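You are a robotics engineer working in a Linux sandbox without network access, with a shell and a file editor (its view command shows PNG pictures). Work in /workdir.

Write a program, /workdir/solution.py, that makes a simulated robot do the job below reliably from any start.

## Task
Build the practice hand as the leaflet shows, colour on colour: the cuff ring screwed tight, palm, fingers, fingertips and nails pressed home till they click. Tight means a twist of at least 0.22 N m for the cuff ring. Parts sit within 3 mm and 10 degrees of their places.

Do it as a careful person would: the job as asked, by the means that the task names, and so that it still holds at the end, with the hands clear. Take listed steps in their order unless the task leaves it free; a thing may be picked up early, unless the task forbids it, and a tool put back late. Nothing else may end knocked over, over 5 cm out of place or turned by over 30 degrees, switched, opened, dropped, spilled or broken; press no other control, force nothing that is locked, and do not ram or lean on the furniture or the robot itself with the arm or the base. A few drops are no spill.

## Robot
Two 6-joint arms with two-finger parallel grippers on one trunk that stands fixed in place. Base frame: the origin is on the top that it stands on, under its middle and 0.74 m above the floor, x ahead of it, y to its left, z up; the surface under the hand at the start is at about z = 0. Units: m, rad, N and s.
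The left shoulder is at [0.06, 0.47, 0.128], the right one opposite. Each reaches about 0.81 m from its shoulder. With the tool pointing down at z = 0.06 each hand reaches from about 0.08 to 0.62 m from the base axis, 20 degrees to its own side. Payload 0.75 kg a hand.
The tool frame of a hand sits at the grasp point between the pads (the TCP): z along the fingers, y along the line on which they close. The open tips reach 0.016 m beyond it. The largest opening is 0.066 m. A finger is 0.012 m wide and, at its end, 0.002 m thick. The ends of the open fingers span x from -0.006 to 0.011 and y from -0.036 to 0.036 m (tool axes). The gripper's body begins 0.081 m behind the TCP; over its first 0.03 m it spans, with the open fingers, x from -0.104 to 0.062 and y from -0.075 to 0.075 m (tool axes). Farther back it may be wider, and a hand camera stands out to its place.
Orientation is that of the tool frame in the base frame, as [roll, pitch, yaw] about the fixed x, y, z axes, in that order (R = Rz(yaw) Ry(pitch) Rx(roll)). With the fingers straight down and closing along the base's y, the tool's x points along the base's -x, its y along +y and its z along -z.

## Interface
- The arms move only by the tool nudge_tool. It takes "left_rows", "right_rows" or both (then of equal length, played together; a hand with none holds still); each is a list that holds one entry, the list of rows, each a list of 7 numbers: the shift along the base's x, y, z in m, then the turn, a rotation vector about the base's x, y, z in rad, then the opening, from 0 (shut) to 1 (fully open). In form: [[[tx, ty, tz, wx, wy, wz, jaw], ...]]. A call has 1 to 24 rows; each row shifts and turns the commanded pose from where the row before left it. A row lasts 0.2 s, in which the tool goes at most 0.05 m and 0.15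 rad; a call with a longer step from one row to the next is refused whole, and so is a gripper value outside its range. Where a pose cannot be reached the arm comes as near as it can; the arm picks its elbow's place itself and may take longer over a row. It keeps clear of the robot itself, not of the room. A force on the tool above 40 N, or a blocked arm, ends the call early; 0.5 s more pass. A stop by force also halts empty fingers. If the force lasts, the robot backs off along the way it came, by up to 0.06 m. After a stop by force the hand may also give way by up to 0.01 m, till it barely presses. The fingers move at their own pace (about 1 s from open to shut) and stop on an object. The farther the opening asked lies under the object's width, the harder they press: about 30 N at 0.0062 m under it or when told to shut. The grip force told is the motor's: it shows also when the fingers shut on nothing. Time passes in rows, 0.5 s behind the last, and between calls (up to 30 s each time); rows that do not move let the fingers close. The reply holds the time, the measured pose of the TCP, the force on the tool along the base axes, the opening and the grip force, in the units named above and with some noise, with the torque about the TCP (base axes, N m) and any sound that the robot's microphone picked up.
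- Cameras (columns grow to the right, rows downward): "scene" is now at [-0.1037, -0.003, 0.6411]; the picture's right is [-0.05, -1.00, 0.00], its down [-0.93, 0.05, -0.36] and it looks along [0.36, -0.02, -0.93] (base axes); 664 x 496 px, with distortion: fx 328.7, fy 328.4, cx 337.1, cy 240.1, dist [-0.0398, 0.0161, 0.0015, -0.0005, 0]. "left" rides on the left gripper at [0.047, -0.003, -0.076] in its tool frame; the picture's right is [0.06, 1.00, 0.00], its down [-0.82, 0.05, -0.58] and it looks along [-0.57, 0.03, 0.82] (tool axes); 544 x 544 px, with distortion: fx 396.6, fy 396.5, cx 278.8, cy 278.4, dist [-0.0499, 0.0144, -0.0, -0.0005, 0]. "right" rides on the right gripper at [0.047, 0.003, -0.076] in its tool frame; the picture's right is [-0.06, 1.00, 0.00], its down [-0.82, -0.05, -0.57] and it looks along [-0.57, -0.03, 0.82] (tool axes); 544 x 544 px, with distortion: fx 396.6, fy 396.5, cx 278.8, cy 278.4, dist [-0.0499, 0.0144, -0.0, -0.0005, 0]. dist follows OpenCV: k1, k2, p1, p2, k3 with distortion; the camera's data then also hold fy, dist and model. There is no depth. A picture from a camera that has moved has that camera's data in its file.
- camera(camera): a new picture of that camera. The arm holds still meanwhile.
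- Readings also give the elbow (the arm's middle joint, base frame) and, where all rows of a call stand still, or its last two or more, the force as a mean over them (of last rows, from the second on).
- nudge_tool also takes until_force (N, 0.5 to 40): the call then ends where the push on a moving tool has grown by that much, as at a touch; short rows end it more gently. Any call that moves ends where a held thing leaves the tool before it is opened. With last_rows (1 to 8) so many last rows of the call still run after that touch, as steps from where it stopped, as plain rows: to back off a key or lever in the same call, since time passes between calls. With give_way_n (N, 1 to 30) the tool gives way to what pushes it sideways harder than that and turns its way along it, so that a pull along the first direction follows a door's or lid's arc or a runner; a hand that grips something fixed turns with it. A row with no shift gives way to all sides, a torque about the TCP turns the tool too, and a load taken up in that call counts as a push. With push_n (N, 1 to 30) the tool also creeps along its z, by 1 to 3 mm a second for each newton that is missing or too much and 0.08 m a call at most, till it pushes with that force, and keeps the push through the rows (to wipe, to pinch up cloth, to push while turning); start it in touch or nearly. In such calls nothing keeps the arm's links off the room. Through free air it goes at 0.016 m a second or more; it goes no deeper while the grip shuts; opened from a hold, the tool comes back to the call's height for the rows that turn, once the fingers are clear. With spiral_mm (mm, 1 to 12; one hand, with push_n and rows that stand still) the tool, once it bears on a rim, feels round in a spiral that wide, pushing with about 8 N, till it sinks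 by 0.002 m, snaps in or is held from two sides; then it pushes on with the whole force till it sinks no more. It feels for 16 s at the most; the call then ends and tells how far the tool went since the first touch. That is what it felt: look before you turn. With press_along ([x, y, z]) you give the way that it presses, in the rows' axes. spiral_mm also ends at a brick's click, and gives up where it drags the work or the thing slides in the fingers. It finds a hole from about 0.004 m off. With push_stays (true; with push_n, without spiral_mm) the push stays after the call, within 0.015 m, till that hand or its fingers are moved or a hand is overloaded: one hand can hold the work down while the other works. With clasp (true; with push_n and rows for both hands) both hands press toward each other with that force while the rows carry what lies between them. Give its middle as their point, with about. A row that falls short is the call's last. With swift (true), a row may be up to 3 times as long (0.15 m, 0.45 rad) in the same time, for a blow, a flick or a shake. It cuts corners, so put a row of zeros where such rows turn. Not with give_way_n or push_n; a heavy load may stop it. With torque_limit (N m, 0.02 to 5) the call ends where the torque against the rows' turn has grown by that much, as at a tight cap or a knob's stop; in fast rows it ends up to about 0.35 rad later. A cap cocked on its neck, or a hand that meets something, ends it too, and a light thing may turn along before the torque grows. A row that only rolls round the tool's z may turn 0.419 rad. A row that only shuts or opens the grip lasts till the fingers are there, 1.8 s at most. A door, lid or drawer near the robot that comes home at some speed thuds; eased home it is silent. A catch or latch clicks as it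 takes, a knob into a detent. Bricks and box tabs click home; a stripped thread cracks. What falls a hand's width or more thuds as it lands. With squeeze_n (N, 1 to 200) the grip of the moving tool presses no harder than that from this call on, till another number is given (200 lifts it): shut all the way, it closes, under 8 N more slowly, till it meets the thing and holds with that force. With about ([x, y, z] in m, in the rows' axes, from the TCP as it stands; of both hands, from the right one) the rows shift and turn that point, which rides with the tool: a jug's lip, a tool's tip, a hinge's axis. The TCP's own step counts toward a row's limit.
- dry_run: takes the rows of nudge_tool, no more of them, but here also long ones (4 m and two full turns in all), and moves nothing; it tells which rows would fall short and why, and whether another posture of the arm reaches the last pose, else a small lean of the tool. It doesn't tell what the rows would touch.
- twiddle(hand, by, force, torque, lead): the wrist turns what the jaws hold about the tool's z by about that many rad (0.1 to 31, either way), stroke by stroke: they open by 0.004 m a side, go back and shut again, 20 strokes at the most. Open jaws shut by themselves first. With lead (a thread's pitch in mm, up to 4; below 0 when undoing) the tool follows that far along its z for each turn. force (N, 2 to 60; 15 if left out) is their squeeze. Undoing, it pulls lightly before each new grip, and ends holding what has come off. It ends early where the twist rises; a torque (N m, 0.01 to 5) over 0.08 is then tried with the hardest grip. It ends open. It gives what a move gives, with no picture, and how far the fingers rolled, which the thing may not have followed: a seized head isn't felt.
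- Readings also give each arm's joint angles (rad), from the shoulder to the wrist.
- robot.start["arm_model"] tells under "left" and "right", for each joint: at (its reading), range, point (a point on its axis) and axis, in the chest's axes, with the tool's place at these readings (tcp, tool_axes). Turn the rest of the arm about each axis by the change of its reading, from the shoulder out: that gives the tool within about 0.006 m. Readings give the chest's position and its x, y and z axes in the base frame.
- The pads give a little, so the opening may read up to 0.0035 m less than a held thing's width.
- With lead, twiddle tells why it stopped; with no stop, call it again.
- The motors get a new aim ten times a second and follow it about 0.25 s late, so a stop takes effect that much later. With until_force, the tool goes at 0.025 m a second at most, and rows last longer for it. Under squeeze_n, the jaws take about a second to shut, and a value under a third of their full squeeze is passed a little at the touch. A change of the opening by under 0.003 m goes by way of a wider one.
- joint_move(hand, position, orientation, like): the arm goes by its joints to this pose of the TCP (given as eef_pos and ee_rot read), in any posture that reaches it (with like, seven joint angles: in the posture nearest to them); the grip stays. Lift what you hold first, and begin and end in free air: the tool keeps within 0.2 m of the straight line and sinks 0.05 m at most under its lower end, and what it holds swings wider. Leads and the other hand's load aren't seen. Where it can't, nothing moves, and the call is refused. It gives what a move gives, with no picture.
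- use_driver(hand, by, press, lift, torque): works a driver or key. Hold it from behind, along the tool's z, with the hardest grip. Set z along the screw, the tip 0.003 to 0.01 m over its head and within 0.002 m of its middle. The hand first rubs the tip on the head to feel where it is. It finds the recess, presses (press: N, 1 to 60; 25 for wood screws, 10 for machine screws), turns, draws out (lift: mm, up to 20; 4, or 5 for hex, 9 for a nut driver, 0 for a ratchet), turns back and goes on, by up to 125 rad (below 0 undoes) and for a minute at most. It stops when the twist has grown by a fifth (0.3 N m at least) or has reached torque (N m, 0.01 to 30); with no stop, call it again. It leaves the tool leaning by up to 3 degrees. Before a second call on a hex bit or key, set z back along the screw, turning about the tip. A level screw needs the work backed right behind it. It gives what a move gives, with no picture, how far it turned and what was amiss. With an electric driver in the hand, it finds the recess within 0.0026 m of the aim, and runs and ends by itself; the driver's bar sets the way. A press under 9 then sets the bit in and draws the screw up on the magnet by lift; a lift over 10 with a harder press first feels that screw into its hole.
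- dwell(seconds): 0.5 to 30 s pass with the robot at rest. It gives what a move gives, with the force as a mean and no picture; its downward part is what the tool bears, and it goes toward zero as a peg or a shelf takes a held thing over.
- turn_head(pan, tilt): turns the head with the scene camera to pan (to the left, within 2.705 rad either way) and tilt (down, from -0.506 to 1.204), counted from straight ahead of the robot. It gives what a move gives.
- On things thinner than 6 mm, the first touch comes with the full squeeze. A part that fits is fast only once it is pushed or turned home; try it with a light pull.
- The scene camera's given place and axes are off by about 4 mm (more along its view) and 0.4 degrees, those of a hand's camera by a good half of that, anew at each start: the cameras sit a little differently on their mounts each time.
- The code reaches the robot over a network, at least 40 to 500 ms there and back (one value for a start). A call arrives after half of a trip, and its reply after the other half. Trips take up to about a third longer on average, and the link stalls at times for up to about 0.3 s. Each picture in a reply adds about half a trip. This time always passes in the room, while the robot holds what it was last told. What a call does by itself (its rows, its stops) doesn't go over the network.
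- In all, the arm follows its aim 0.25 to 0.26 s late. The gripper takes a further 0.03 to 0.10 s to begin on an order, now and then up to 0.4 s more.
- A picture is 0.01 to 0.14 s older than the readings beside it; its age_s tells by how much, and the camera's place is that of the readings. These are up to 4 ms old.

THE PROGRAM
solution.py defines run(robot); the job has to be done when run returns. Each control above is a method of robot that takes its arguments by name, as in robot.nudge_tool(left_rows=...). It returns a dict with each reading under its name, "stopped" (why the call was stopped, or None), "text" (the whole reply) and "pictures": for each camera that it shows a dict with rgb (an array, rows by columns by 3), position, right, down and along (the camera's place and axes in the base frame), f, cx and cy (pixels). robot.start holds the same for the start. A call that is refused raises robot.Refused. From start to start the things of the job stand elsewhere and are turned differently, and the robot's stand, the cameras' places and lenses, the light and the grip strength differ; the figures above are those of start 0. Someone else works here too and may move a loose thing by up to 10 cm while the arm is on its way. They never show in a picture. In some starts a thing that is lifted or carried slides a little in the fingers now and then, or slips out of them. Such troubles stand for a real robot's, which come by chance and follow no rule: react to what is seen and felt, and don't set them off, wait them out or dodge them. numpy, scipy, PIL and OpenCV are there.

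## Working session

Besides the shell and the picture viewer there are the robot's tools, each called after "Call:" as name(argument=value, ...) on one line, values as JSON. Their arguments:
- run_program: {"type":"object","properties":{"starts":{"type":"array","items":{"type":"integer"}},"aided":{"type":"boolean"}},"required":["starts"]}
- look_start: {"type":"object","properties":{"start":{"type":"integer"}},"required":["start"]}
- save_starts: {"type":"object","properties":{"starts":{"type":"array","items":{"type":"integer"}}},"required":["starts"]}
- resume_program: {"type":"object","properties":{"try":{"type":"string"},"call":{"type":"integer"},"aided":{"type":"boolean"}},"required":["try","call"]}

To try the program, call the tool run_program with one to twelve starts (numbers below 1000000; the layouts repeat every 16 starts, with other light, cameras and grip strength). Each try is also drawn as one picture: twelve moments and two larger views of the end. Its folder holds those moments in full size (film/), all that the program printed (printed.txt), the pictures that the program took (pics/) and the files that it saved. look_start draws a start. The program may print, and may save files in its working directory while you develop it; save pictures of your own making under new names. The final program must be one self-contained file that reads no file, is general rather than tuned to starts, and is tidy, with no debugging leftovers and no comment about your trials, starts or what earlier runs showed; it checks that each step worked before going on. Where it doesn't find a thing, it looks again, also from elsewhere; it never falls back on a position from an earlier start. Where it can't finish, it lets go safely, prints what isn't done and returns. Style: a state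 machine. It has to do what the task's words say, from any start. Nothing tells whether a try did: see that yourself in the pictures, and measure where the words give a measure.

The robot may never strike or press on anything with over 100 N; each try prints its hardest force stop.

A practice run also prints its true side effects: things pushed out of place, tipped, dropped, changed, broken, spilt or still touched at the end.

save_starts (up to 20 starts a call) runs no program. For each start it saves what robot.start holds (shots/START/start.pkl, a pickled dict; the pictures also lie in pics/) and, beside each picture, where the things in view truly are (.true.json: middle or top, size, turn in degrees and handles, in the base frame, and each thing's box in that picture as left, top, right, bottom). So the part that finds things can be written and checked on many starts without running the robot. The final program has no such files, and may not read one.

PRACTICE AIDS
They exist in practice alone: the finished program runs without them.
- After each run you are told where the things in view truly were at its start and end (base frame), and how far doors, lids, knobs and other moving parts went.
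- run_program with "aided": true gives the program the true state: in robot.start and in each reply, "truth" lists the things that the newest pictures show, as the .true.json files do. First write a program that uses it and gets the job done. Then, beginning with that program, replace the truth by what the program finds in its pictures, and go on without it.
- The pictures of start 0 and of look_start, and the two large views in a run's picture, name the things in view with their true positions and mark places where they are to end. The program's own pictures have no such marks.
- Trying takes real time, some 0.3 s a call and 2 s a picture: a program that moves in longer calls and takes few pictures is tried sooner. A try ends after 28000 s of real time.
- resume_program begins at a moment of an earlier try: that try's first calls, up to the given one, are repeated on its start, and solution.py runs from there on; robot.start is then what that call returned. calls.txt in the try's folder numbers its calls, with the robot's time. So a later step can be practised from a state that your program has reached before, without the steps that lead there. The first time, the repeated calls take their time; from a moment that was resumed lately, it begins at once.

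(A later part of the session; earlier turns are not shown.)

```bash
cd /workdir; cat src/g_plan.py
```

```text
# ---------------------------------------------------------------- choosing holds, order and places

ENTRY = dict(wrist=0.012, ring=0.056, palm=0.013, finger=0.009, tip=0.009, nail=0.0064)  # length of the way in
HOVER = 0.011           # the height over the way in from which a part is aimed
PAD_MIDDLE = 0.0024
EYE = (0.047, 0.0, -0.076)      # about where a hand's camera sits in the tool's frame
BEARINGS = np.arange(36) * 10 * DEG
RELAY = 4.0             # the cost of setting a part down and taking it anew
ROLL_HEIGHT = dict(base=0.0315, ring=0.0385)     # of the grasp point while the hand turns these

Hold = namedtuple("Hold", "pose width gape")
Move = namedtuple("Move", "cost arm hold on goal final")     # the goal is given on that thing, or on the table


def kind_of(name):
    return name.rpartition(" ")[2]


def earlier_than(name):
    return PARTS[:PARTS.index(next(step for step in STEPS if name in step)[0])]


def leaning(bearing, lean):
    """The tool pointing down, then leant toward the bearing; the camera is below it for a lean above 0."""
    return rot_z(bearing) @ rot_y(-lean) @ DOWN


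def hold_at(point, turn, depth):
    return pose(np.asarray(point) - turn @ (PAD_MIDDLE, 0, depth), turn)


def back_off(T, distance):
    """Away from the work: half up, half back along the fingers."""
    way = UP - T[..., :3, 2]
    return shifted(T, distance * way / norm(way)[..., None])


def grips_of(name):
    """Rows of: grip point, width, depth in the jaws (all mm), bearings allowed, and {lean: cost}.
    The steep holds are for parts that lie; the square ones only for dragging those into the open."""
    kind, flat, edge, round_ = kind_of(name), (0, 18), (9, 27), range(36)
    upright = {-15: 1.2, 0: 0.4, 12: 0.05, 24: 0, 35: 0.3, 45: 0.9}
    steep, square = {-68: 2.0, -60: 2.2, 50: 2.0, 55: 1.8, 60: 1.8, 66: 2.2}, {-90: 3.0, 78: 3.0, 90: 3.0, 105: 3.3}
    if kind == "wrist":
        return [((0, 0, 27), 33, 6, flat, {0: 0.1, 12: 0, 24: 0.2, 35: 0.6, **steep, **square}),
                ((0, 0, 27), 40, 6, (7, 8, 9, 10, 11, 25, 26, 27, 28, 29), {12: 2.5, **steep, **square})]
    if kind == "ring":
        return [((0, 0, 9), 57.6, 9.5, round_, {0: 0, 15: 1, 30: 1.5})]
    if kind == "palm":
        return [((2, 0, 78), 24, 6, flat, {-15: 0.8, 0: 0, 12: 0.05, 24: 0.3, 35: 0.8}),
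                ((-9, -2, 103), 56.4, 11, edge, {**steep, 74: 2.4}),
                ((0.5, 0, 4), 43, 11, edge, {90: 3.0, 105: 3.0})]
    size = DIM[name]
    if kind == "finger":
        return [((0, 0, 18), 2 * size[0], 8, round_, upright),
                ((0.9 * size[2], 0, size[3] - 7), 2 * size[1], 11, round_, {**steep, **square})]
    if kind == "tip":
        return [((0, 0, 17), 2 * size[1], 8, round_, upright),
                ((0, 0, size[2] - 4), 2 * size[1], 11, round_, {**steep, **square})]
    return [((0, 1.5 - size[1], 26.5), 3, 8, flat,
             {-34: 2.4, -24: 1.6, -12: 0.8, 0: 0.3, 8: 0.1, 16: 0, 24: 0, 32: 0.4, 40: 1.2}),
            ((0, -1.8, 9), size[0], 14, edge, {55: 3.0, 62: 3.0, 70: 3.3, **square})]


class Holds:
    """The ways to hold a part: the tool's poses in the part's frame."""

    def __init__(self, name):
        rows = [(point, width, depth, bearings, lean, cost)
                for point, width, depth, bearings, leans in grips_of(name) for lean, cost in leans.items()]
        self.all_round = np.array([hold_at(np.array(point) * MM, leaning(BEARINGS, lean * DEG), depth * MM)
                                   for point, _, depth, _, lean, _ in rows])
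        self.row, self.bearing = np.array([(r, b) for r, row in enumerate(rows) for b in row[3]]).T
        self.poses = self.all_round[self.row, self.bearing]
        self.row_width = np.array([row[1] for row in rows]) * MM
        self.width = self.row_width[self.row]
        self.lean, self.cost = np.array([row[4:] for row in rows], float)[self.row].T
        if kind_of(name) == "finger":       # jaws that close along a finger's bend tilt it
            self.cost = self.cost + 0.6 * np.abs(DIM[name][2] * np.sin(BEARINGS[self.bearing]))
        self.poor_view = np.select([np.abs(self.lean) > 75, self.lean >= 50, self.lean < -50], [np.inf, 4, 1.5], 0)

    def __getitem__(self, k):
        return Hold(self.poses[k], self.width[k], gape(self.width[k]))


holds_of = lru_cache(None)(Holds)


def gape(width):
    return np.minimum(width + 0.015, OPENING)


def loosened(width):
    return np.minimum(width + 0.008, OPENING)


def way_to_take(T):
    return [T, back_off(T, 0.025), back_off(T, 0.055), shifted(T, 0.03 * UP)]


def way_to_seat(T, kind):
    above = shifted(T, (ENTRY[kind] + HOVER) * UP)
    return [T, above, back_off(above, 0.02), back_off(T, 0.035)]


@lru_cache(None)
def goal_of(name):
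    """A part's place in the base's frame."""
    if name == "base":
        return np.eye(4)
    parent, T = seat_of(name)
    return goal_of(parent) @ T


@lru_cache(None)
def crowding(name, other):
    """The room that each hold on a part leaves to another part of the hand, on the way to its seat."""
    holds = holds_of(name)
    if other == seat_of(name)[0] and kind_of(name) == "nail":
        return np.where(np.abs(holds.lean) < 50, PLENTY, -1)
    blocks = Obstacles(blocks_of(shape_of(other), goal_of(other)))
    return np.min([blocks.hand_room(T, [holds.width, loosened(holds.width)])
                   for T in way_to_seat(goal_of(name) @ holds.poses, kind_of(name))[::3]], 0)


@lru_cache(None)
def hiding(name, other):
    """What it costs each hold on a part that another part of the hand hides it while it is aimed."""
    target = goal_of(name)[:3, 3] + HOVER * UP
    eyes = carry(shifted(goal_of(name) @ holds_of(name).poses, (ENTRY[kind_of(name)] + HOVER) * UP), [EYE])[:, 0]
    sights = np.linspace(target, eyes, 20, axis=1)[:, 1:]
    blocks = Obstacles(blocks_of(shape_of(other), goal_of(other)))
    return 2.5 * (blocks.room(sights, 0.001) < 0) * (other != seat_of(name)[0])


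def over_axis(arm, point, roll=0.0):
    """The tool pointing down with the last joint's axis through this point."""
    turn = leaning(heading(point - arm.shoulder) - roll, 0)
    return pose(point + turn @ (arm.flange[:3, 3] * (1, 1, 0)), turn)


class Planner:
    """Costs are arrays over arms and holds; an infinite one rules a way out."""

    def __init__(self, world):
        self.world, self.failures = world, []

    def space(self, arm, gone, more=()):
        return Space(self.world, arm, [thing for thing in self.world.things.values() if thing.name in gone], more)

    def grudge(self, name, arm):
        """What speaks against each hold on the part, because one like it has failed."""
        poses = holds_of(name).poses
        return sum(2.5 * np.exp(-((poses - move.hold.pose)[:, :3, :3] ** 2).sum((1, 2)) / 0.3)
                   for failed, move in self.failures if failed == name and move.arm is arm)

    def taking(self, thing, gone=(), more=()):
        holds, costs = holds_of(thing.name), []
        T = thing.place @ holds.poses
        downward = T[:, 2, 2] < -np.cos(50 * DEG) if tilt_of(thing.place) > 1 else np.ones(len(T), bool)
        for arm in self.world.arms:
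            cost, width = np.full(len(T), np.inf), holds.width[downward]
            space = self.space(arm, [thing.name, *gone], more)
            cost[downward] = space.strain(way_to_take(T[downward]), [width, gape(width)])
            costs.append(cost + holds.cost + self.grudge(thing.name, arm))
        return np.array(costs)

    @staticmethod
    def reaching(name, base, spaces, wanted):
        """The cost of bringing a part to its seat, with the wanted holds."""
        holds = holds_of(name)
        wanted = wanted & np.isfinite(holds.poor_view)
        costs, width = np.full((2, len(wanted)), np.inf), holds.width[wanted]
        way = way_to_seat(base @ goal_of(name) @ holds.poses[wanted], kind_of(name))
        for cost, space in zip(costs, spaces):
            cost[wanted] = space.strain(way, [width, loosened(width)]) if wanted.any() else np.inf
        return costs + holds.poor_view

    @staticmethod
    def any_spin(name, costs):
        """The ring may go on turned any way: for each hold, the cheapest one that differs only by a spin."""
        holds, best = holds_of(name), np.indices(costs.shape)[1]
        for row in np.unique(holds.row) if name == "ring" else ():
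            alike = np.flatnonzero(holds.row == row)
            best[:, alike] = alike[costs[:, alike].argmin(1), None]
        return np.take_along_axis(costs, best, 1), best

    def seating(self, thing):
        parent = seat_of(thing.name)[0]
        spaces = [self.space(arm, [thing.name] + [parent] * (thing.kind == "nail")) for arm in self.world.arms]
        hidden = np.max([hiding(thing.name, other) for other in [parent, *filter(self.world.is_seated, PARTS)]
                         if other != thing.name], 0)
        return hidden + self.reaching(thing.name, self.world["base"].place, spaces, crowding(thing.name, parent) > TIGHTEST)

    def rolling(self, name, base):
        """The arm that can turn the base or the ring farthest at one go, and the ends of its stroke."""
        strokes = [(arm, self.space(arm, ["base", "wrist", "ring"]).free_roll(
            over_axis(arm, base[:3, 3] * (1, 1, 0) + ROLL_HEIGHT[name] * UP))) for arm in self.world.arms]
        return max(((arm, ends) for arm, ends in strokes if ends is not None), default=None,
                   key=lambda stroke: np.ptp(stroke[1][:, 5]) + min(leeway(stroke[1].mean(0)), 0.3) - 0.3 * is_parked(stroke[0]))

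    def stances(self, thing):
        """Places to stand a part, and the turns that it may have at each."""
        if thing.kind != "nail":
            return self.free_spots(thing, norm(thing.shape.points[:, :2]).max()), np.ones(36, bool)
        nails = [t.place[:3, 3] for t in self.world.things.values() if t.kind == "nail" and t is not thing]
        slots = [self.world["nail board"].place @ slot_of(k) for k in range(5)]
        return [T for T in slots if all(norm(nail - T[:3, 3]) > 0.03 for nail in nails)], np.arange(36) % 18 == 0

    def free_spots(self, thing, radius):
        world = self.world
        others = [t for t in world.things.values() if t is not thing]
        grid = np.array([(x, y, 0.012) for x in np.arange(0.05, 0.46, 0.015) for y in np.arange(-0.36, 0.37, 0.015)])
        grid = grid[[cv2.pointPolygonTest(world.table, (x, y), True) > 0.01 for x, y, _ in grid]]
        blocks = furniture(world)[1:] + world.strangers + [b for t in others for b in blocks_of(t.shape, t.place)]
        room = Obstacles(blocks).room(grid[:, None], radius, 0.05)
        spots, merit = [], np.where(room > 0.012, room - 0.03 * np.abs(grid[:, 1]), -1)
        while merit.max() > -1 and len(spots) < 20:
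            spots.append(grid[merit.argmax()] * (1, 1, 0))
            merit[norm(grid - spots[-1]) < 0.06] = -1
        return [pose(spot) for spot in spots]

    def standing(self, thing, spots, turns):
        """The cost of holding the part at each stance, over arms, holds, spots and turns."""
        holds = holds_of(thing.name)
        around = (holds.bearing[:, None] + np.arange(36)) % 36
        wanted = np.zeros(holds.all_round.shape[:2], bool)
        usable = np.isfinite(holds.poor_view)
        wanted[holds.row[usable, None], around[usable][:, turns]] = True
        T = np.array(spots)[:, None] @ holds.all_round[wanted]
        width = holds.row_width[np.nonzero(wanted)[0]]
        costs = np.full((2, len(spots)) + wanted.shape, np.inf)
        for cost, arm in zip(costs, self.world.arms):
            space = self.space(arm, [thing.name] + ["nail board"] * (thing.kind == "nail"))
            cost[:, wanted] = space.strain(way_to_take(T)[::2], [gape(width)])
        return np.where(turns, costs[:, :, holds.row[:, None], around], np.inf).transpose(0, 2, 1, 3)

    def holding(self, thing, move):
        """In place of the cost of taking a part: the hold that it is in, which costs nothing."""
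        costs = np.full((2, len(holds_of(thing.name).poses)), np.inf)
        unlike = ((holds_of(thing.name).poses - inv(thing.T))[:, :3] * (1, 1, 1, 10)) ** 2
        costs[self.world.arms.index(move.arm), unlike.sum((1, 2)).argmin()] = 0
        return costs

    def dragging(self, thing, taking, onward):
        """A lying part that no hand can stand up where it is, is first laid down somewhere better."""
        world, holds, middle = self.world, holds_of(thing.name), thing.shape.middle
        spots = self.free_spots(thing, norm(thing.shape.high - middle))[:8]
        if not spots:
            return Move(np.inf, *[None] * 5)
        turns = rot_z(BEARINGS[::3]) @ thing.place[:3, :3]
        lows = (thing.shape.points @ turns[0, 2]).min()
        lies = np.concatenate([pose(spot[:3, 3] - turns @ middle * (1, 1, 0) - lows * UP, turns) for spot in spots])
        downward = np.flatnonzero((thing.place @ holds.poses)[:, 2, 2] < -np.cos(50 * DEG))
        costs = np.full((2, len(lies), len(holds.poses)), np.inf)
        for cost, arm in zip(costs, world.arms):
            cost[:, downward] = self.space(arm, [thing.name]).strain(
                way_to_take(lies[:, None] @ holds.poses[downward])[::2], [gape(holds.width[downward])])
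        costs = RELAY + taking[:, None] + costs + (costs + (holds.cost + onward)[:, None]).min((0, 2))[:, None]
        a, lie, k = np.unravel_index(costs.argmin(), costs.shape)
        return Move(costs.min(), world.arms[a], holds[k], None, lies[lie], False)

    def move(self, thing, taking, direct=True):
        """The next thing to do with a part: which arm holds it how, and whether it must be set down first."""
        world, holds = self.world, holds_of(thing.name)
        seating, alike = self.any_spin(thing.name, self.seating(thing))
        onward, relay = seating, np.full(seating.shape + (1, 1), np.inf)
        if not direct or (taking + seating).min() > RELAY + taking.min() + seating.min():
            spots, turns = self.stances(thing)
            standing = self.standing(thing, spots, turns) if spots else relay
            for _ in range(2):
                relay = RELAY + standing + np.minimum((standing + (holds.cost + onward)[..., None, None]).min((0, 1)), 100)
                onward = np.minimum(seating, relay.min((2, 3)))
        if not direct:
            onward, seating = relay.min((2, 3)), seating + np.inf
        a, k = np.unravel_index((taking + onward).argmin(), taking.shape)
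        cost, arm = taking[a, k] + onward[a, k], world.arms[a]
        if cost > 25 and tilt_of(thing.place) > 1:
            drag = self.dragging(thing, taking, onward)
            if drag.cost < cost:
                return drag
        if onward[a, k] == seating[a, k]:
            parent, T = seat_of(thing.name)
            return Move(cost, arm, holds[k], world[parent], T @ holds.poses[alike[a, k]] @ inv(holds.poses[k]), True)
        spot, turn = np.unravel_index(relay[a, k].argmin(), relay.shape[2:])
        T = spots[spot] @ pose(turn=rot_z(BEARINGS[turn]))
        on = world["nail board"] if thing.kind == "nail" else None
        return Move(cost, arm, holds[k], on, T if on is None else inv(on.place) @ T, False)

    def pressing(self, thing):
        """The move that takes hold of a part where it is seated."""
        holds, costs = holds_of(thing.name), self.seating(thing)
        a, k = np.unravel_index((costs + holds.cost).argmin(), costs.shape)
        return Move(costs[a, k], self.world.arms[a], holds[k], thing.on, seat_of(thing.name)[1], True)

    def fetching(self, name, base=None):
        """The cost of getting a part into each hold, with a rough price for going by way of the table.
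        With the base's pose, the hand as it is built by then stands in the way."""
        if name not in self.world.things:
            return np.tile(holds_of(name).cost, (2, 1))
        built = [] if base is None else [block for part in earlier_than(name)
                                         for block in blocks_of(shape_of(part), base @ goal_of(part))]
        taking = self.taking(self.world[name], earlier_than(name), built)
        detour = np.minimum(taking.min(1), 8) + RELAY + 1
        detour = detour[:, None] + 30 * np.isinf(taking).all(1)[:, None] if kind_of(name) == "nail" else detour.min()
        return np.minimum(taking, detour + holds_of(name).cost)

    def order(self, names, base, fetching):
        """The cost and the order of one step's parts, found by taking the hand apart again."""
        step = next(step for step in STEPS if names[0] in step)
        there = ["base"] + earlier_than(names[0]) + [name for name in step if name not in names]
        spaces = [self.space(arm, PARTS + ["base"]) for arm in self.world.arms]

        def bother(name, before):
            others = there + [other for other in before if other != name]
            return (pinch(np.min([crowding(name, other) for other in others], 0))
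                    + np.max([hiding(name, other) for other in others], 0))

        ways = {name: fetching[name] + self.any_spin(name, self.reaching(name, base, spaces, bother(name, []) < np.inf))[0]
                for name in names}

        def cost(name, before):
            return min((ways[name] + bother(name, before)).min(), 100)

        left, order, total = list(names), [], 0.0
        while left:
            last = min(left, key=lambda name: cost(name, left) - cost(name, []))
            total += cost(last, left)
            left.remove(last)
            order.insert(0, last)
        return total, order

    def place_for_base(self):
        """How the base should be turned for all that is to come; it is shifted only where turning does not do."""
        world, now = self.world, self.world["base"].place
        fetching, turns = {name: self.fetching(name) for name in PARTS}, wrap(np.arange(24) * 15 * DEG)

        def cost(base):
            stroke = self.rolling("ring", base)
            fetching.update({name: self.fetching(name, base) for name in STEPS[-1]})
            return ((100 if stroke is None else 6 / np.ptp(stroke[1][:, 5]))
                    + sum(self.order(step, base, fetching)[0] for step in STEPS))

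        def best_at(spot):
            poses = pose(spot, rot_z(turns) @ now[:3, :3])
            costs = np.array([cost(base) for base in poses])
            brink = np.clip(np.maximum(np.roll(costs, 1), np.roll(costs, -1)) - costs, 0, 15)
            costs += 0.3 * brink + 0.7 * (turns != 0) + np.abs(turns) / 4
            return costs.min(), poses[costs.argmin()]

        least, best = best_at(now[:3, 3])
        if least < 60:
            return best
        blocks = furniture(world)[1:] + world.strangers + [
            b for t in world.things.values() if t.name != "base" for b in blocks_of(t.shape, t.place)]
        spots = world.base_home + 0.036 * np.array([level(a) for a in np.arange(8) * 45 * DEG])
        room = Obstacles(blocks).room(np.linspace(now[:3, 3], spots, 4, axis=1)[:, 1:] + 0.008 * UP, DIM["base"][0] * MM)
        spot = min([now[:3, 3], *spots[room > 0.01]], key=lambda spot: cost(pose(spot, best[:3, :3])))
        return min((least, best), best_at(spot), key=lambda option: option[0])[1]
```

```bash
cd /workdir; cat src/h_find.py src/i_move.py
```

```text
# ---------------------------------------------------------------- finding things

# The leaflet's dark prints: middle and half sizes (mm, from the middle of its lower edge), and darkness.
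PRINTS = [(107, 46, 34, 34, 1.0), (-154, 217, 46, 21, 0.9), (-102, 50, 14, 30, 0.6), (-101, 19, 17, 8, 1.0),
          (-88, 287, 115, 10, 0.55), (50, 198, 38, 13, 0.5), (50, 231, 19, 11, 0.6), (-52, 193, 28, 9, 0.45),
          (-52, 226, 11, 14, 0.5), (152, 234, 14, 14, 0.5), (154, 195, 17, 8, 0.45)]


def find_leaflet(view):
    """The leaflet's pose, and how well its prints match there."""
    wide, high, lean = DIM["leaflet"]
    pitch = 8
    x, z = np.meshgrid(np.arange(-26, 27) * pitch, np.arange(pitch, high, pitch))
    dark = sum(d * ramp(1 - np.hypot((x - x0) / a, (z - z0) / b), pitch / b) for x0, z0, a, b, d in PRINTS)
    pattern = cv2.GaussianBlur(-dark.astype(np.float32), (0, 0), 0.8)
    K = np.array([[view.f[0], 0, view.centre[0]], [0, view.f[1], view.centre[1]], [0, 0, 1]])
    grey = view.rgb.mean(-1) + 20
    grey = grey / cv2.morphologyEx(grey, cv2.MORPH_CLOSE, np.ones((41, 41), np.uint8))
    grey = cv2.undistort(cv2.GaussianBlur(grey - 1, (0, 0), 2), K, view.dist)

    def match(facing, distance):
        T = pose(-distance * level(facing), rot_z(facing + np.pi / 2) @ rot_x(-lean * DEG))
        strip = (inv(view.T) @ T)[:3][:, (0, 2, 3)] @ np.array([[pitch, 0, -100 * pitch], [0, pitch, pitch], [0, 0, 1000]])
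        seen = cv2.warpPerspective(grey, K @ strip, (201, len(z)), flags=cv2.INTER_LINEAR | cv2.WARP_INVERSE_MAP)
        scores = cv2.matchTemplate(seen, pattern, cv2.TM_CCOEFF_NORMED)[0]
        return float(scores.max()), facing, distance, T @ pose([(scores.argmax() - 74) * pitch * MM, 0, 0])

    best = max((match(a, d) for a in np.arange(0, 360, 4) * DEG for d in np.arange(0.0, 0.7, 0.012)), key=lambda m: m[0])
    best = max((match(best[1] + a, best[2] + d) for a in np.arange(-4, 5) * DEG for d in np.arange(-6, 7) * 0.003),
               key=lambda m: m[0])
    return best[3], best[0]


CELL = 0.002
GROUND = np.stack(np.meshgrid(np.arange(-0.12, 0.62, CELL), np.arange(-0.62, 0.62, CELL), indexing="ij"), -1)


def from_above(view, image, z):
    points = np.concatenate([GROUND, np.full(GROUND.shape[:2] + (1,), z)], -1)
    uv = view.project(points.reshape(-1, 3)).reshape(GROUND.shape).astype(np.float32)
    return cv2.remap(image.astype(np.float32), uv, None, cv2.INTER_LINEAR)


def find_slabs(view, world):
    """The poses of the base and of the two boards: dark shapes on the pale table, clear of the robot's feet."""
    dark = 2 * from_above(view, view.mask(DARK), 0.011) - 1
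    for T, _, radius in furniture(world)[2:]:
        dark[norm(GROUND - T[:2, 3]) < 0.88 * radius] = -0.2
    patch = np.stack(np.meshgrid(*[np.arange(-78, 79) * CELL] * 2, indexing="ij"), -1)
    found = []
    for half, radius in [(np.array(DIM["board"][:2]) * MM / 2, 0)] * 2 + [(np.zeros(2), DIM["base"][0] * MM)]:
        def gap_to(points, turn):
            return outside(*np.moveaxis(np.abs(points @ rot_z(turn)[:2, :2]) - half, -1, 0)) - radius

        best = (-9,)
        for turn in np.arange(0, 180, 180 if radius else 4) * DEG:
            d = gap_to(patch, turn)
            inside, around = (d < 0) & (d > -0.03), (d > 0.002) & (d < 0.014)
            pattern = (inside / inside.sum() - around / around.sum()).astype(np.float32)
            scores = cv2.filter2D(dark, -1, pattern, borderType=cv2.BORDER_CONSTANT) / 2
            at = np.unravel_index(scores.argmax(), scores.shape)
            best = max(best, (scores[at], turn, at))
        score, turn, at = best
        dark[gap_to(GROUND - GROUND[at], turn) < 0.002] = -1
        found.append((pose([*GROUND[at], 0], rot_z(turn)), score))
    return found


def tell_boards(view, poses):
    """The poses of the nail board and the finger board; the first is the one that has a side without pegs."""
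    specks = cv2.morphologyEx(view.rgb.min(-1), cv2.MORPH_TOPHAT, np.ones((11, 11), np.uint8))
    specks = cv2.dilate(specks, np.ones((5, 5), np.uint8))
    pitch, row = DIM["finger board"]
    pegs = np.array([(k * pitch, row, 14) for k in range(-2, 3)]) * MM

    def dotted(T):
        u, v = np.clip(view.project(carry(T, pegs)), 0, view.size - 1).round().astype(int).T
        return np.median(specks[v, u])

    options = [(a @ pose(turn=rot_z(turn)), b) for a, b in (poses, poses[::-1]) for turn in (0, np.pi)]
    return min(options, key=lambda option: dotted(option[0]))


Blob = namedtuple("Blob", "pixels size length point")


def painted(view, things):
    """Where these things cover the picture."""
    return Drawing(view, things).ranks > 0 if things else np.zeros(view.size[::-1], bool)


def find_blobs(view, known):
    """Colourful patches on the table that no known thing explains: with their sizes in metres."""
    _, strength, light = traits(view.rgb)
    thin = cv2.morphologyEx(light, cv2.MORPH_BLACKHAT, np.ones((9, 9), np.uint8)) > 0.25
    mask = (view.mask(SKIN) > 0.5) | (strength > np.where(thin, 0.16, 0.28)) & (light > 0.06)
    explained = cv2.dilate(painted(view, known).astype(np.uint8), np.ones((5, 5), np.uint8))
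    mask = cv2.morphologyEx((mask & (explained == 0)).astype(np.uint8), cv2.MORPH_OPEN, np.ones((2, 2), np.uint8))
    count, labels, stats, middles = cv2.connectedComponentsWithStats(mask)
    blobs = []
    for k in np.nonzero(stats[1:, 4] >= 12)[0] + 1:
        point = view.on_plane(middles[k], 0.02)[0]
        grain = carry(inv(view.T), point)[2] / view.f[0]
        size = np.sqrt(stats[k, 4]) * grain
        if 0.008 < size < 0.12 and -0.1 < point[0] < 0.58 and abs(point[1]) < 0.52:
            blob = (labels == k).astype(np.uint8)
            around = cv2.dilate(blob, np.ones((13, 13), np.uint8)) > cv2.dilate(blob, np.ones((5, 5), np.uint8))
            if np.percentile(strength[around], 65) < 0.55 * np.median(strength[blob > 0]):
                pixels = np.argwhere(blob)[:, ::-1].astype(np.int32)
                blobs.append(Blob(pixels, size, 2 * cv2.minEnclosingCircle(pixels)[1] * grain, point))
    return blobs


Guess = namedtuple("Guess", "score name T evidence")
SPINS = np.arange(8) * 45 * DEG
SMALLEST = dict(wrist=0.027, ring=0.009, palm=0.045, finger=0.012, tip=0.012, nail=0.008)    # of a part's blob


@lru_cache(None)
def rests_of(name):
    """The turns in which a part can rest, by kind of rest; those of one kind look nearly alike."""
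    shape, kind = shape_of(name), kind_of(name)
    facets = ConvexHull(shape.points).equations

    def lying(side):
        way = level(side)
        reach = -(facets[:, :3] @ shape.middle + facets[:, 3]) / np.maximum(facets[:, :3] @ way, 1e-6)
        up = -facets[reach.argmin(), :3]
        across = np.cross(up, UP) / norm(np.cross(up, UP))
        return np.array([np.cross(across, up), across, up])

    headings = rot_z(np.arange(0, 360, 15) * DEG)
    if kind == "ring":
        return [[np.eye(3)]]
    if kind == "base":
        return [list(rot_z(SPINS))]
    if kind in ("palm", "nail"):
        flat = [[turn @ lying(side)] for side in (-np.pi / 2, np.pi / 2) for turn in headings]
        return flat + [[turn] for turn in headings if kind == "palm"]
    rolls = [lying(side) for side in SPINS]
    return [list(rot_z(SPINS))] + [[turn @ roll for roll in rolls] for turn in headings]


def ground_under(world, point):
    """The height of the board, of the base's plate or of the table."""
    for name in ("nail board", "finger board", "base"):
        if name in world.things:
            block = world[name].shape.blocks[0]
            x, y = np.abs(carry(inv(world[name].place), point)[:2]) - block[3:5] + block[6]
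            if outside(x, y) < block[6]:
                return 2 * block[5]
    return 0.0


def resting(world, view, shape, turn, pixel):
    """The pose in which a part so turned rests with its middle behind this pixel."""
    high = -((shape.points - shape.middle) @ turn[2]).min()
    ground = ground_under(world, view.on_plane(pixel, high + DIM["board"][2] * MM)[0])
    return pose(view.on_plane(pixel, high + ground)[0] - turn @ shape.middle, turn)


def overlap(view, bodies, body):
    """How well the body's colours cover the same in the picture, and stop at its outline."""
    drawing = Drawing(view, bodies)
    owner, stuff = drawing.body[drawing.ranks], drawing.stuff[drawing.ranks]
    own = owner == bodies.index(body)
    near = (cv2.dilate(own.astype(np.uint8), np.ones((25, 25), np.uint8)) > 0) & (own | (stuff != SKIN)) & (stuff != JAW)
    shares = []
    for kinds in ((SKIN,), (RED, YELLOW, GREEN, BLUE, PURPLE), (GOLD,)):
        drawn = {kind: (own & (stuff == kind))[near] for kind in kinds}
        pairs = [(is_kind, view.mask(kind)[near]) for kind, is_kind in drawn.items() if is_kind.any()]
        if pairs:
            shares.append(sum(seen[is_kind].sum() for is_kind, seen in pairs)
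                          / sum(np.maximum(is_kind, seen).sum() for is_kind, seen in pairs))
    return np.mean(shares) if shares else 0.0


def try_poses(view, around, name, poses, shape=None):
    """Fits a part to the picture from each of these poses."""
    guesses = []
    for T in poses:
        upright = tilt_of(T) < 0.2
        thing = Body(shape or shape_of(name), T)
        spread = [0.008, 0.008, 0.0015] + ([1 * DEG, 1 * DEG, 20 * DEG] if upright else [12 * DEG] * 3)
        fit(view, around + [thing], [view.carrier, thing], covariance([1e-6] * 6 + spread), (9, 6, 4, 3, 2, 2))
        score = thing.match * (thing.seen > 15)
        guesses.append(Guess(score + 0.3 * overlap(view, around + [thing], thing), name, thing.T,
                             (thing.match - 0.35) * thing.seen))
    return guesses


def recognise(world, view, around, blob, names):
    """Which of the named parts the blob is and how it rests, or None."""
    pixel, rough = blob.pixels.mean(0), []
    area = np.zeros(view.size[::-1], np.uint8)
    area[tuple(blob.pixels.T[::-1])] = 1
    area = cv2.dilate(area, np.ones((7, 7), np.uint8)) > 0
    for name in names:
        shape, (colour, _, kind) = shape_of(name), name.rpartition(" ")
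        length = (shape.high - shape.low).max()
        mark = PAINT[colour] if colour else GOLD if kind == "ring" else SKIN
        if blob.size < SMALLEST[kind] or blob.size > 1.7 * length or view.mask(mark)[area].sum() < 8:
            continue
        reach = int(25 + 0.5 * abs(length - blob.length) * np.sqrt(len(blob.pixels)) / blob.size)
        for turns in rests_of(name):
            thing = Body(shape, resting(world, view, shape, turns[0], pixel))
            shift, score = slide(view, around + [thing], [thing], min(reach, 100))
            rough.append((score, name, [resting(world, view, shape, turn, pixel + shift) for turn in turns]))
    rough.sort(key=lambda entry: -entry[0])
    tried = [entry for k, entry in enumerate(rough) if k < 3 or k < 60 and len(entry[2]) > 1 and tilt_of(entry[2][0]) < 0.2]
    guesses = [guess for score, name, poses in tried if score > 0.5 * rough[0][0]
               for guess in try_poses(view, around, name, poses)]
    return max(guesses, key=lambda guess: guess.score, default=None)


def respin(world, view, thing):
    """The thing's pose if the picture shows it turned about its own axis, else None."""
    middle = pose(thing.shape.middle * (1, 1, 0))
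    poses = thing.place @ middle @ pose(turn=rot_z(SPINS)) @ inv(middle)
    guesses = try_poses(view, world.backdrop(view, [thing]), thing.name, poses, thing.shape)
    as_thought = [guess.evidence for guess in guesses if norm(gap(guess.T, thing.place)[3:]) < 12 * DEG]
    best = max(guesses, key=lambda guess: guess.evidence)
    return best.T if best.evidence > max(as_thought + [10]) + 3 else None


def recheck(world, view, thing, spread):
    """Looks at a loose part whose spin may be mistaken. Whether it shows, and whether the spin was right."""
    shows, turned = world.look(view, [thing]), None
    if thing.kind in ("base", "wrist", "finger", "tip") and world.riders(thing) == [thing] and thing.on is None:
        turned = respin(world, view, thing)
    if turned is None or norm(carry(turned, thing.shape.middle) - thing.middle) > 0.01:
        return shows, True
    spin = heading((inv(thing.place) @ turned)[:3, 0])
    middle = pose(thing.shape.middle * (1, 1, 0))
    world.put(thing.name, thing.T @ middle @ pose(turn=rot_z(spin)) @ inv(middle), spread)
    return world.look(view, [thing]), False


# Spreads of a held part's pose, along and about the tool's axes.
GRIPPED = np.array([0.0006, 0.001, 0.0006, 2 * DEG, 2 * DEG, 2 * DEG])
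CREPT = np.array([0.0005, 0.0001, 0.0005, 0.3 * DEG, 1.2 * DEG, 0.5 * DEG])
SLID = np.array([0.003, 0.0006, 0.003, 5 * DEG, 7 * DEG, 7 * DEG])
PADS = np.array([PAD_MIDDLE, 0.0, 0.009])


def about_pads(T, spread):
    lever = np.eye(6)
    lever[:3, 3:] = np.cross(np.eye(3), T[:3, 3] - PADS).T
    return lever @ covariance(spread) @ lever.T


def slid_pose(world, view, thing):
    """The pose of a held part if it clearly sits otherwise in the jaws than thought, else None."""
    around, axis, across = world.backdrop(view, [thing]), thing.T[:3, 2], np.array([0.0, 1.0, 0.0])

    def tried(turn, spread, reaches):
        body = Body(thing.shape, pose(PADS, rot(turn * DEG)) @ pose(-PADS) @ thing.T, thing.on)
        loose, prior = [thing.on, body], block_diag(1e-12 * np.eye(6), about_pads(body.T, spread))
        starts = [thing.on.T, body.T]
        line_up(view, around + [body], loose, prior, [body])
        fit(view, around + [body], loose, prior, reaches, starts)
        return body.match * (body.seen > 8) - 0.005 * abs(gap(body.T, thing.T)[3:] @ axis) / DEG, body.T

    as_thought = tried(np.zeros(3), CREPT + GRIPPED / 2, (6, 4, 3, 2, 2))[0]
    if as_thought > 0.76:
        return None
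    turns = [np.zeros(3)] + [way * turn for way in (-1, 1) for turn in (9 * np.cross(axis, across), 12 * axis)]
    turns += [way * angle * across for way in (-1, 1) for angle in (10, 20, 35, 50)[:2 if as_thought > 0.5 else 4]]
    score, T = max((tried(turn, SLID, (14, 9, 6, 4, 3, 2, 2)) for turn in turns), key=lambda entry: entry[0])
    return T if score > max(as_thought + 0.04, thing.least_match) else None
# ---------------------------------------------------------------- getting about

SIGHT = np.array([-0.44, 0.0, 0.9])         # a line of sight between the open jaws, in the tool's frame


def travel(world, arm, goal, jaw=None):
    """Takes the arm round everything to these joint readings."""
    if leeway(goal) < -0.05:
        raise Unreachable(f"the {arm.side} arm does not reach there")
    width = arm.width if jaw is None else max(arm.width, jaw * OPENING)
    for _ in range(3):
        path = Space(world, arm, load=arm.held, at_once=True).route(arm.q, goal, width)
        if path is None:
            raise Unreachable(f"the {arm.side} arm finds no free way")
        arm.follow([q for q in path for _ in range(2)][:-1], jaw=jaw, pace=0.75)
        if np.abs(arm.q - goal).max() < 2.5 * DEG:
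            return
        arm.sync()
    raise Trouble(f"the {arm.side} arm does not get where it should")


def is_parked(arm):
    return np.abs(arm.q - PARKED).max() < 0.1


def park(world, arm):
    if not is_parked(arm):
        travel(world, arm, PARKED)


def withdraw(world, arm):
    """Opens the jaws a little and takes them back from whatever they are at."""
    if is_parked(arm):
        return
    arm.relax()
    arm.grip(loosened(arm.width))
    ways = [back_off(arm.T, 0.04), shifted(arm.T, 0.04 * UP), shifted(arm.T, -0.04 * arm.T[:3, 2])]
    strain = Space(world, arm, at_once=True).strain([np.array(ways)], [arm.width])
    if strain.min() < np.inf:
        arm.go(ways[strain.argmin()], pace=0.4)


def take_turn(world, arm):
    """One arm works at a time."""
    for other in world.arms:
        if other is not arm:
            park(world, other)


def viewpoint(world, point, distance, arms, shun=(), leave_out=()):
    """An arm and its joint readings for a clear look at the point, not from the bearings to be shunned."""
    bearing, lean, far = (a.ravel() for a in np.meshgrid(BEARINGS[::2], np.array([0, 10, 22, 35]) * DEG,
                                                         distance * np.array([1, 1.2, 1.5])))
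    turn, best = leaning(bearing, lean), (np.inf, None, None)
    for arm in arms:
        space = Space(world, arm)
        eye = point - far[:, None] * (turn @ SIGHT)
        T = pose(eye - turn @ arm.eye[:3, 3], turn)
        q = arm.joints_at(T)
        cost = (space.strain([T, shifted(T, -0.015 * UP)], [OPENING]) + 3 * np.abs(lean - 10 * DEG)
                + 5 * (far / distance - 1) + 0.8 * np.nan_to_num(sweep(q, arm.q)) + 1.5 * is_parked(arm))
        ray = np.linspace(np.broadcast_to(point, eye.shape), eye, 12, axis=1)[:, 2:]
        cost += 3 * (Space(world, arm, leave_out).room(ray, 0.012) < 0)
        for seen in shun:
            cost += 4 * np.clip(1 - np.abs(wrap(bearing - seen)) / (100 * DEG), 0, 1)
        if cost.min() < best[0]:
            best = cost.min(), arm, q[cost.argmin()]
    if best[1] is None:
        raise Unreachable("no arm can look there")
    return best[1:]


def look_at(world, point, distance, arms=None, shun=(), leave_out=()):
    shun = list(shun)
    for _ in range(3):
        arm, q = viewpoint(world, point, distance, arms or world.arms, shun, leave_out)
        try:
            take_turn(world, arm)
            travel(world, arm, q, jaw=1.0)
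            return arm.picture()
        except Unreachable:
            shun.append(heading((arm.pose_at(q) @ arm.eye)[:3, 2]))
    raise Unreachable("no arm can look there")
```

```bash
cd /workdir; cat src/k_work.py
```

```text
# ---------------------------------------------------------------- handling the parts

PUSH = 2.5              # N, one step of pressing
PUSHES = dict(wrist=1, ring=1, palm=7, finger=5, tip=5, nail=7)     # the most steps that a part gets
REST = 1.5              # N, left on a clicked part so that the hand does not pull it off again
FEELERS = (0, 0, 0, 1.3, -1.3, 2.5, -2.5)      # mm off the aim along the line of sight, try by try
RING_REST = 0.004       # how much higher the ring lies before it is screwed
UNSCREWED = np.array([0.0007, 0.0007, 0.001, 1.2 * DEG, 1.2 * DEG, 1 * DEG])
PITCH = 0.002
WIND_UP = 4.5 * DEG     # how far the wrist winds up before the base follows
TIGHT = 0.36            # N m over what the turning hand's own friction reads


class Lost(Trouble):
    """A thing does not show where it should."""

    def __init__(self, thing):
        super().__init__(f"the {thing.name} is not where it was")
        self.thing = thing


def find_again(world, arm, things, spread):
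    """A look at the things, the first of which may have been shifted meanwhile."""
    view = arm.picture()
    for share in (0.4, 1.5):
        world.belief.loosen(things[0].chain()[-1], spread * share)
        if world.look(view, things):
            return view
    raise Lost(things[0])


class Handling:
    """One arm takes one part to its goal."""

    def __init__(self, world, thing, move):
        self.world, self.thing, self.move, self.arm, self.aborted = world, thing, move, move.arm, False
        self.held_before = self.owed_before = 0

    # taking

    def grasp_pose(self):
        return self.thing.place @ self.move.hold.pose

    def approach(self):
        """Brings the open jaws before the part. False if it is turned otherwise than thought."""
        world, arm, thing = self.world, self.arm, self.thing
        take_turn(world, arm)
        arm.sync()
        travel(world, arm, arm.joints_at(back_off(self.grasp_pose(), 0.055)), self.move.hold.gape / OPENING)
        before, spread = thing.place, resting_spread(thing.chain()[-1].T)
        recheck(world, find_again(world, arm, [thing], spread), thing, spread)
        return norm(gap(thing.place, before) * np.repeat((1 / 0.015, 1 / (12 * DEG)), 3)) < 1

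    def grasp(self):
        world, arm, thing = self.world, self.arm, self.thing
        arm.go(back_off(self.grasp_pose(), 0.025))
        find_again(world, arm, [thing], resting_spread(thing.chain()[-1].T) / 4)
        for distance in (0.012, 0.004):
            arm.go(back_off(self.grasp_pose(), distance), pace=0.4)
        if not arm.settle(self.grasp_pose(), PADS, 0.001, 4):
            raise Lost(thing)
        arm.grip(0)
        if not max(self.move.hold.width - 0.006, 0.001) < arm.width < self.move.hold.width + 0.004:
            raise Lost(thing)
        T = inv(arm.T) @ thing.place
        world.put(thing.name, shifted(T, (0, -(T @ self.move.hold.pose)[1, 3], 0)), about_pads(T, GRIPPED), arm)
        arm.held = thing

    def lift(self):
        """False if the part turns out to be held otherwise than planned."""
        arm, start = self.arm, self.arm.T
        for height in (0.008, 0.03):
            arm.go(shifted(start, height * UP), pace=0.3, free=height > 0.01)
        self.see_held(arm.picture())
        return norm(gap(inv(self.thing.T), self.move.hold.pose)[3:]) < 10 * DEG

    def see_held(self, view):
        """Measures how the part sits in the jaws, where it may have slid."""
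        world, thing = self.world, self.thing
        slid = slid_pose(world, view, thing)
        if slid is None:
            world.belief.loosen(thing, about_pads(thing.T, CREPT))
        else:
            world.put(thing.name, slid, about_pads(slid, GRIPPED), self.arm)
        if self.arm.width < 0.001 or not world.look(view, [thing], alone=True):
            raise Lost(thing)

    # putting

    @property
    def goal(self):
        return self.move.goal if self.move.on is None else self.move.on.place @ self.move.goal

    @property
    def entry(self):
        return 0.0 if self.move.on is None else ENTRY[self.thing.kind]

    @property
    def bottom(self):
        return RING_REST * (self.thing.kind == "ring" and self.move.final)

    @property
    def clicks(self):
        return self.move.final and self.thing.name in CLICKING

    @property
    def error(self):
        return self.thing.place[:3, 3] - self.goal[:3, 3]

    def prick_ears(self):
        self.held_before, self.owed_before = self.world.ears.holding, max(self.world.clicks_owed, 0)

    @property
    def heard(self):
        return self.clicks * (self.world.ears.holding - self.held_before)

    @property
    def clicked(self):
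        """While another part still owes its click, one click alone does not tell."""
        return self.heard > self.owed_before

    def tool_at(self, height, aside=0):
        return shifted(self.goal, height * UP + aside) @ inv(self.thing.T)

    def carry(self):
        """Brings the part over its goal, high enough to touch nothing before it has looked."""
        world, arm = self.world, self.arm
        for _ in range(3):
            heights = self.entry + HOVER + np.arange(0.01, 0.07, 0.01)
            q = arm.joints_at(np.array([self.tool_at(height) for height in heights]))
            room = Space(world, arm, load=self.thing).room_at(np.nan_to_num(q), [arm.width])
            merit = np.where(leeway(q) > 0, np.minimum(room, 0.009) - 0.02 * heights, -1)
            travel(world, arm, q[merit.argmax()] if merit.max() > -1 else arm.joints_at(self.tool_at(self.entry + HOVER)))
            self.aim(STANDING / 3)
            if norm(self.error[:2]) < 0.015 and norm(gap(self.thing.place, self.goal)[3:]) < 12 * DEG:
                break
        while self.error[2] > self.entry + HOVER + 0.02:
            arm.go(self.tool_at(self.error[2] - 0.015))

    def aim(self, spread):
        """Looks at the held part together with the nearest thing that shows of what it goes on."""
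        world, view = self.world, self.arm.picture()
        self.see_held(view)
        if self.move.on is None:
            return
        chain = self.move.on.chain()
        for share in (1, 3):
            world.belief.loosen(chain[-1], spread * share)
            if any(world.look(view, [self.thing, landmark], alone=True) for landmark in chain):
                return
        raise Lost(self.move.on)

    def lower(self, bottom, aside=0):
        """Goes down in short steps, till the part is there or does not follow."""
        while not self.clicked and self.error[2] > bottom + 0.001:
            before = self.error[2]
            self.arm.go(self.tool_at(max(before - 0.006, bottom - 0.002), aside), pace=0.1, free=False)
            if before - self.error[2] < 0.001:
                break

    def insert(self):
        """Finds the way into the seat; where the part lands on the rim, it is lifted and aimed anew."""
        world, arm, thing, entry = self.world, self.arm, self.thing, self.entry
        for feeler in FEELERS:
            arm.go(self.tool_at(entry + HOVER))
            self.aim(STANDING / 30)
            aside = feeler * MM * level(heading(self.goal[:3, 3] - (arm.T @ arm.eye)[:3, 3]))
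            arm.go(self.tool_at(entry + 0.006, aside), pace=0.3)
            self.prick_ears()
            arm.settle(self.tool_at(entry + 0.0025, aside), thing.T[:3, 3], 0.0007, 5)
            self.lower(self.bottom, aside)
            if thing.kind == "nail" and self.error[2] > 0.003:
                self.press(2)
            if self.clicked or self.error[2] < min(entry - 0.0018, self.bottom + 0.008):
                if self.press_home():
                    return
            elif abs(self.error[2] - entry) < 0.002:
                world.touch(thing, self.move.on, self.error[2] - entry, 0.0004)
            self.draw_out()
        raise Trouble(f"the {thing.name} does not go in")

    def press(self, pushes):
        arm, start = self.arm, self.error
        for _ in range(pushes):
            if self.clicked or norm((self.error - start)[:2]) > 0.004:
                break
            arm.push(self.thing.place[:3, 3], -PUSH * UP)

    def press_home(self):
        """Presses on the part, and thereby on all that is under it. Whether it is all the way in."""
        self.press(PUSHES[self.thing.kind] if self.move.final else 1)
        return self.clicked or self.error[2] < self.bottom + 0.003 and (self.heard > 0 or not self.clicks)

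    def draw_out(self):
        """Lifts the part straight up, till it is clear of its seat."""
        for _ in range(int(self.entry / 0.005) + 3):
            if self.error[2] > self.entry + 0.004:
                return
            self.arm.go(shifted(self.arm.T, 0.008 * UP), pace=0.3, free=False)
        raise Trouble(f"the {self.thing.name} is stuck")

    def set_down(self):
        self.arm.go(self.tool_at(0.008), pace=0.4)
        self.lower(-0.004)

    def let_go(self):
        """Leaves the part where it is meant to be, and looks whether it stays."""
        world, arm, thing, move = self.world, self.arm, self.thing, self.move
        pops = world.ears.pops
        arm.relax(REST * self.clicks)
        if world.ears.pops > pops:
            self.prick_ears()
            self.press_home()
        if move.on is None:
            world.put(thing.name, shifted(move.goal, self.error * (1, 1, 0)), resting_spread(move.goal) / 2)
        else:
            spread = SEATED if self.clicks else UNSCREWED if self.bottom else IN_SLOT
            world.put(thing.name, shifted(move.goal, self.bottom * UP), spread, move.on)
        arm.held, start = None, arm.T
        arm.grip(loosened(move.hold.width))
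        for distance in (0.012, 0.035):
            arm.go(back_off(start, distance), pace=0.4)
        find_again(world, arm, [thing], STANDING / 3)

    # when it goes wrong

    def still_holds(self):
        self.arm.grip(0)
        return self.arm.width > max(self.move.hold.width - 0.008, 0.001)

    def abort(self):
        """Gets the part clear of its goal, to be set down elsewhere."""
        self.aborted = True
        if norm(self.error[:2]) < 0.01:
            self.draw_out()

    def abandon(self):
        """Lowers the part onto whatever is under it and lets go; where it then is has to be found out."""
        world, arm = self.world, self.arm
        try:
            for _ in range(30 * self.still_holds()):
                height = arm.T[2, 3]
                arm.go(shifted(arm.T, -0.009 * UP), pace=0.3, free=False)
                if height - arm.T[2, 3] < 0.003:
                    break
        except Trouble:
            arm.relax()
        arm.held = None
        world.forget(self.thing)


class Turning:
    """The upright hand turns the base or the ring with its last joint, stroke by stroke."""

    def __init__(self, world, planner):
        self.world, self.planner, self.arm, self.twists = world, planner, None, [0.1]

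    def take_hold(self, name, angle):
        """Grips for a turn by the angle (clockwise). Gives how much of it there is room for."""
        world, base = self.world, self.world["base"]
        stroke = self.planner.rolling(name, base.place)
        if stroke is None:
            raise Unreachable(f"no hand has room to turn the {name}")
        arm, (least, most) = stroke[0], stroke[1][:, 5]
        self.arm, angle = arm, np.clip(angle, least - most, most - least)
        first = np.clip(0, least + abs(angle) / 2, most - abs(angle) / 2) - angle / 2

        def tool_at(height):
            return over_axis(arm, base.place[:3, 3] * (1, 1, 0) + (ROLL_HEIGHT[name] + height) * UP, first)

        take_turn(world, arm)
        travel(world, arm, arm.joints_at(tool_at(0.055)), 1.0)
        for height, spread in ((0.03, STANDING), (0.012, STANDING / 5)):
            find_again(world, arm, [base], spread)
            arm.go(tool_at(height))
        arm.go(tool_at(0.004), pace=0.3)
        if not arm.settle(tool_at(0), PADS, 0.0008, 4):
            raise Lost(world[name])
        arm.grip(0)
        if abs(arm.width - 2 * MM * (DIM["base"][2] if name == "base" else DIM["ring"][0])) > 0.004:
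            raise Lost(world[name])
        return angle

    def release(self):
        arm = self.arm
        arm.relax()
        arm.grip(OPENING)
        arm.go(shifted(arm.T, 0.015 * UP), pace=0.4)
        arm.go(shifted(arm.T, 0.04 * UP))

    def move_base(self, goal):
        """One stroke toward the goal, with the base gripped by its boss."""
        world, base = self.world, self.world["base"]
        turn = gap(base.place, goal)[5]
        angle = self.take_hold("base", turn + WIND_UP * np.sign(turn))
        arm, grip = self.arm, inv(self.arm.T) @ base.place
        arm.roll(angle, pace=0.5)
        for _ in range(16):
            step = (goal - arm.T @ grip)[:3, 3] * (1, 1, 0)
            if norm(step) < 0.012:
                break
            arm.push(arm.T[:3, 3], 2 * step / norm(step))
        turn = rot_z(WIND_UP * np.sign(angle) - angle) @ base.place[:3, :3]
        world.put("base", pose((arm.T @ grip)[:3, 3] * (1, 1, 0), turn), STANDING * (0.5, 0.5, 1, 1, 1, 3))
        self.release()
        if not recheck(world, arm.picture(), base, STANDING)[0]:
            raise Lost(base)

    def screw(self, angle):
        """One stroke on the ring. Gives how far it has turned, and whether it is tight."""
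        angle = self.take_hold("ring", angle)
        arm, start, tight = self.arm, self.arm.q[5], False
        if angle < 0:
            arm.roll(angle, PITCH * angle / (2 * np.pi), pace=0.5)
        arm.push(arm.T[:3, 3], -PUSH * UP)
        for _ in range(15):
            more = min(start + angle - arm.q[5], 0.8)
            if tight or more < 0.1:
                break
            if arm.roll(more, PITCH * more / (2 * np.pi), pace=0.5, torque_limit=0.15):
                self.twists.append(arm.torque[2])
            else:
                tight = self.tighten(start + angle)
        turned = arm.q[5] - start
        self.release()
        return turned, tight

    def tighten(self, end):
        """Creeps on. True once the twist is high enough, or stays up while the jaws slip."""
        arm, twists = self.arm, []
        arm.relax()
        arm.push(arm.T[:3, 3], -2 * PUSH * UP)
        while len(twists) < 14 and arm.q[5] < end:
            arm.roll(2.5 * DEG)
            twists.append(arm.torque[2] - np.median(self.twists))
            if len(twists) > 2 and min(twists[-2:]) > TIGHT:
                return True
            if len(twists) > 4 and max(twists[-3:]) < 0.1:
                return False
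        return len(twists) > 8 and np.median(twists[-6:]) > 0.7 * TIGHT
```

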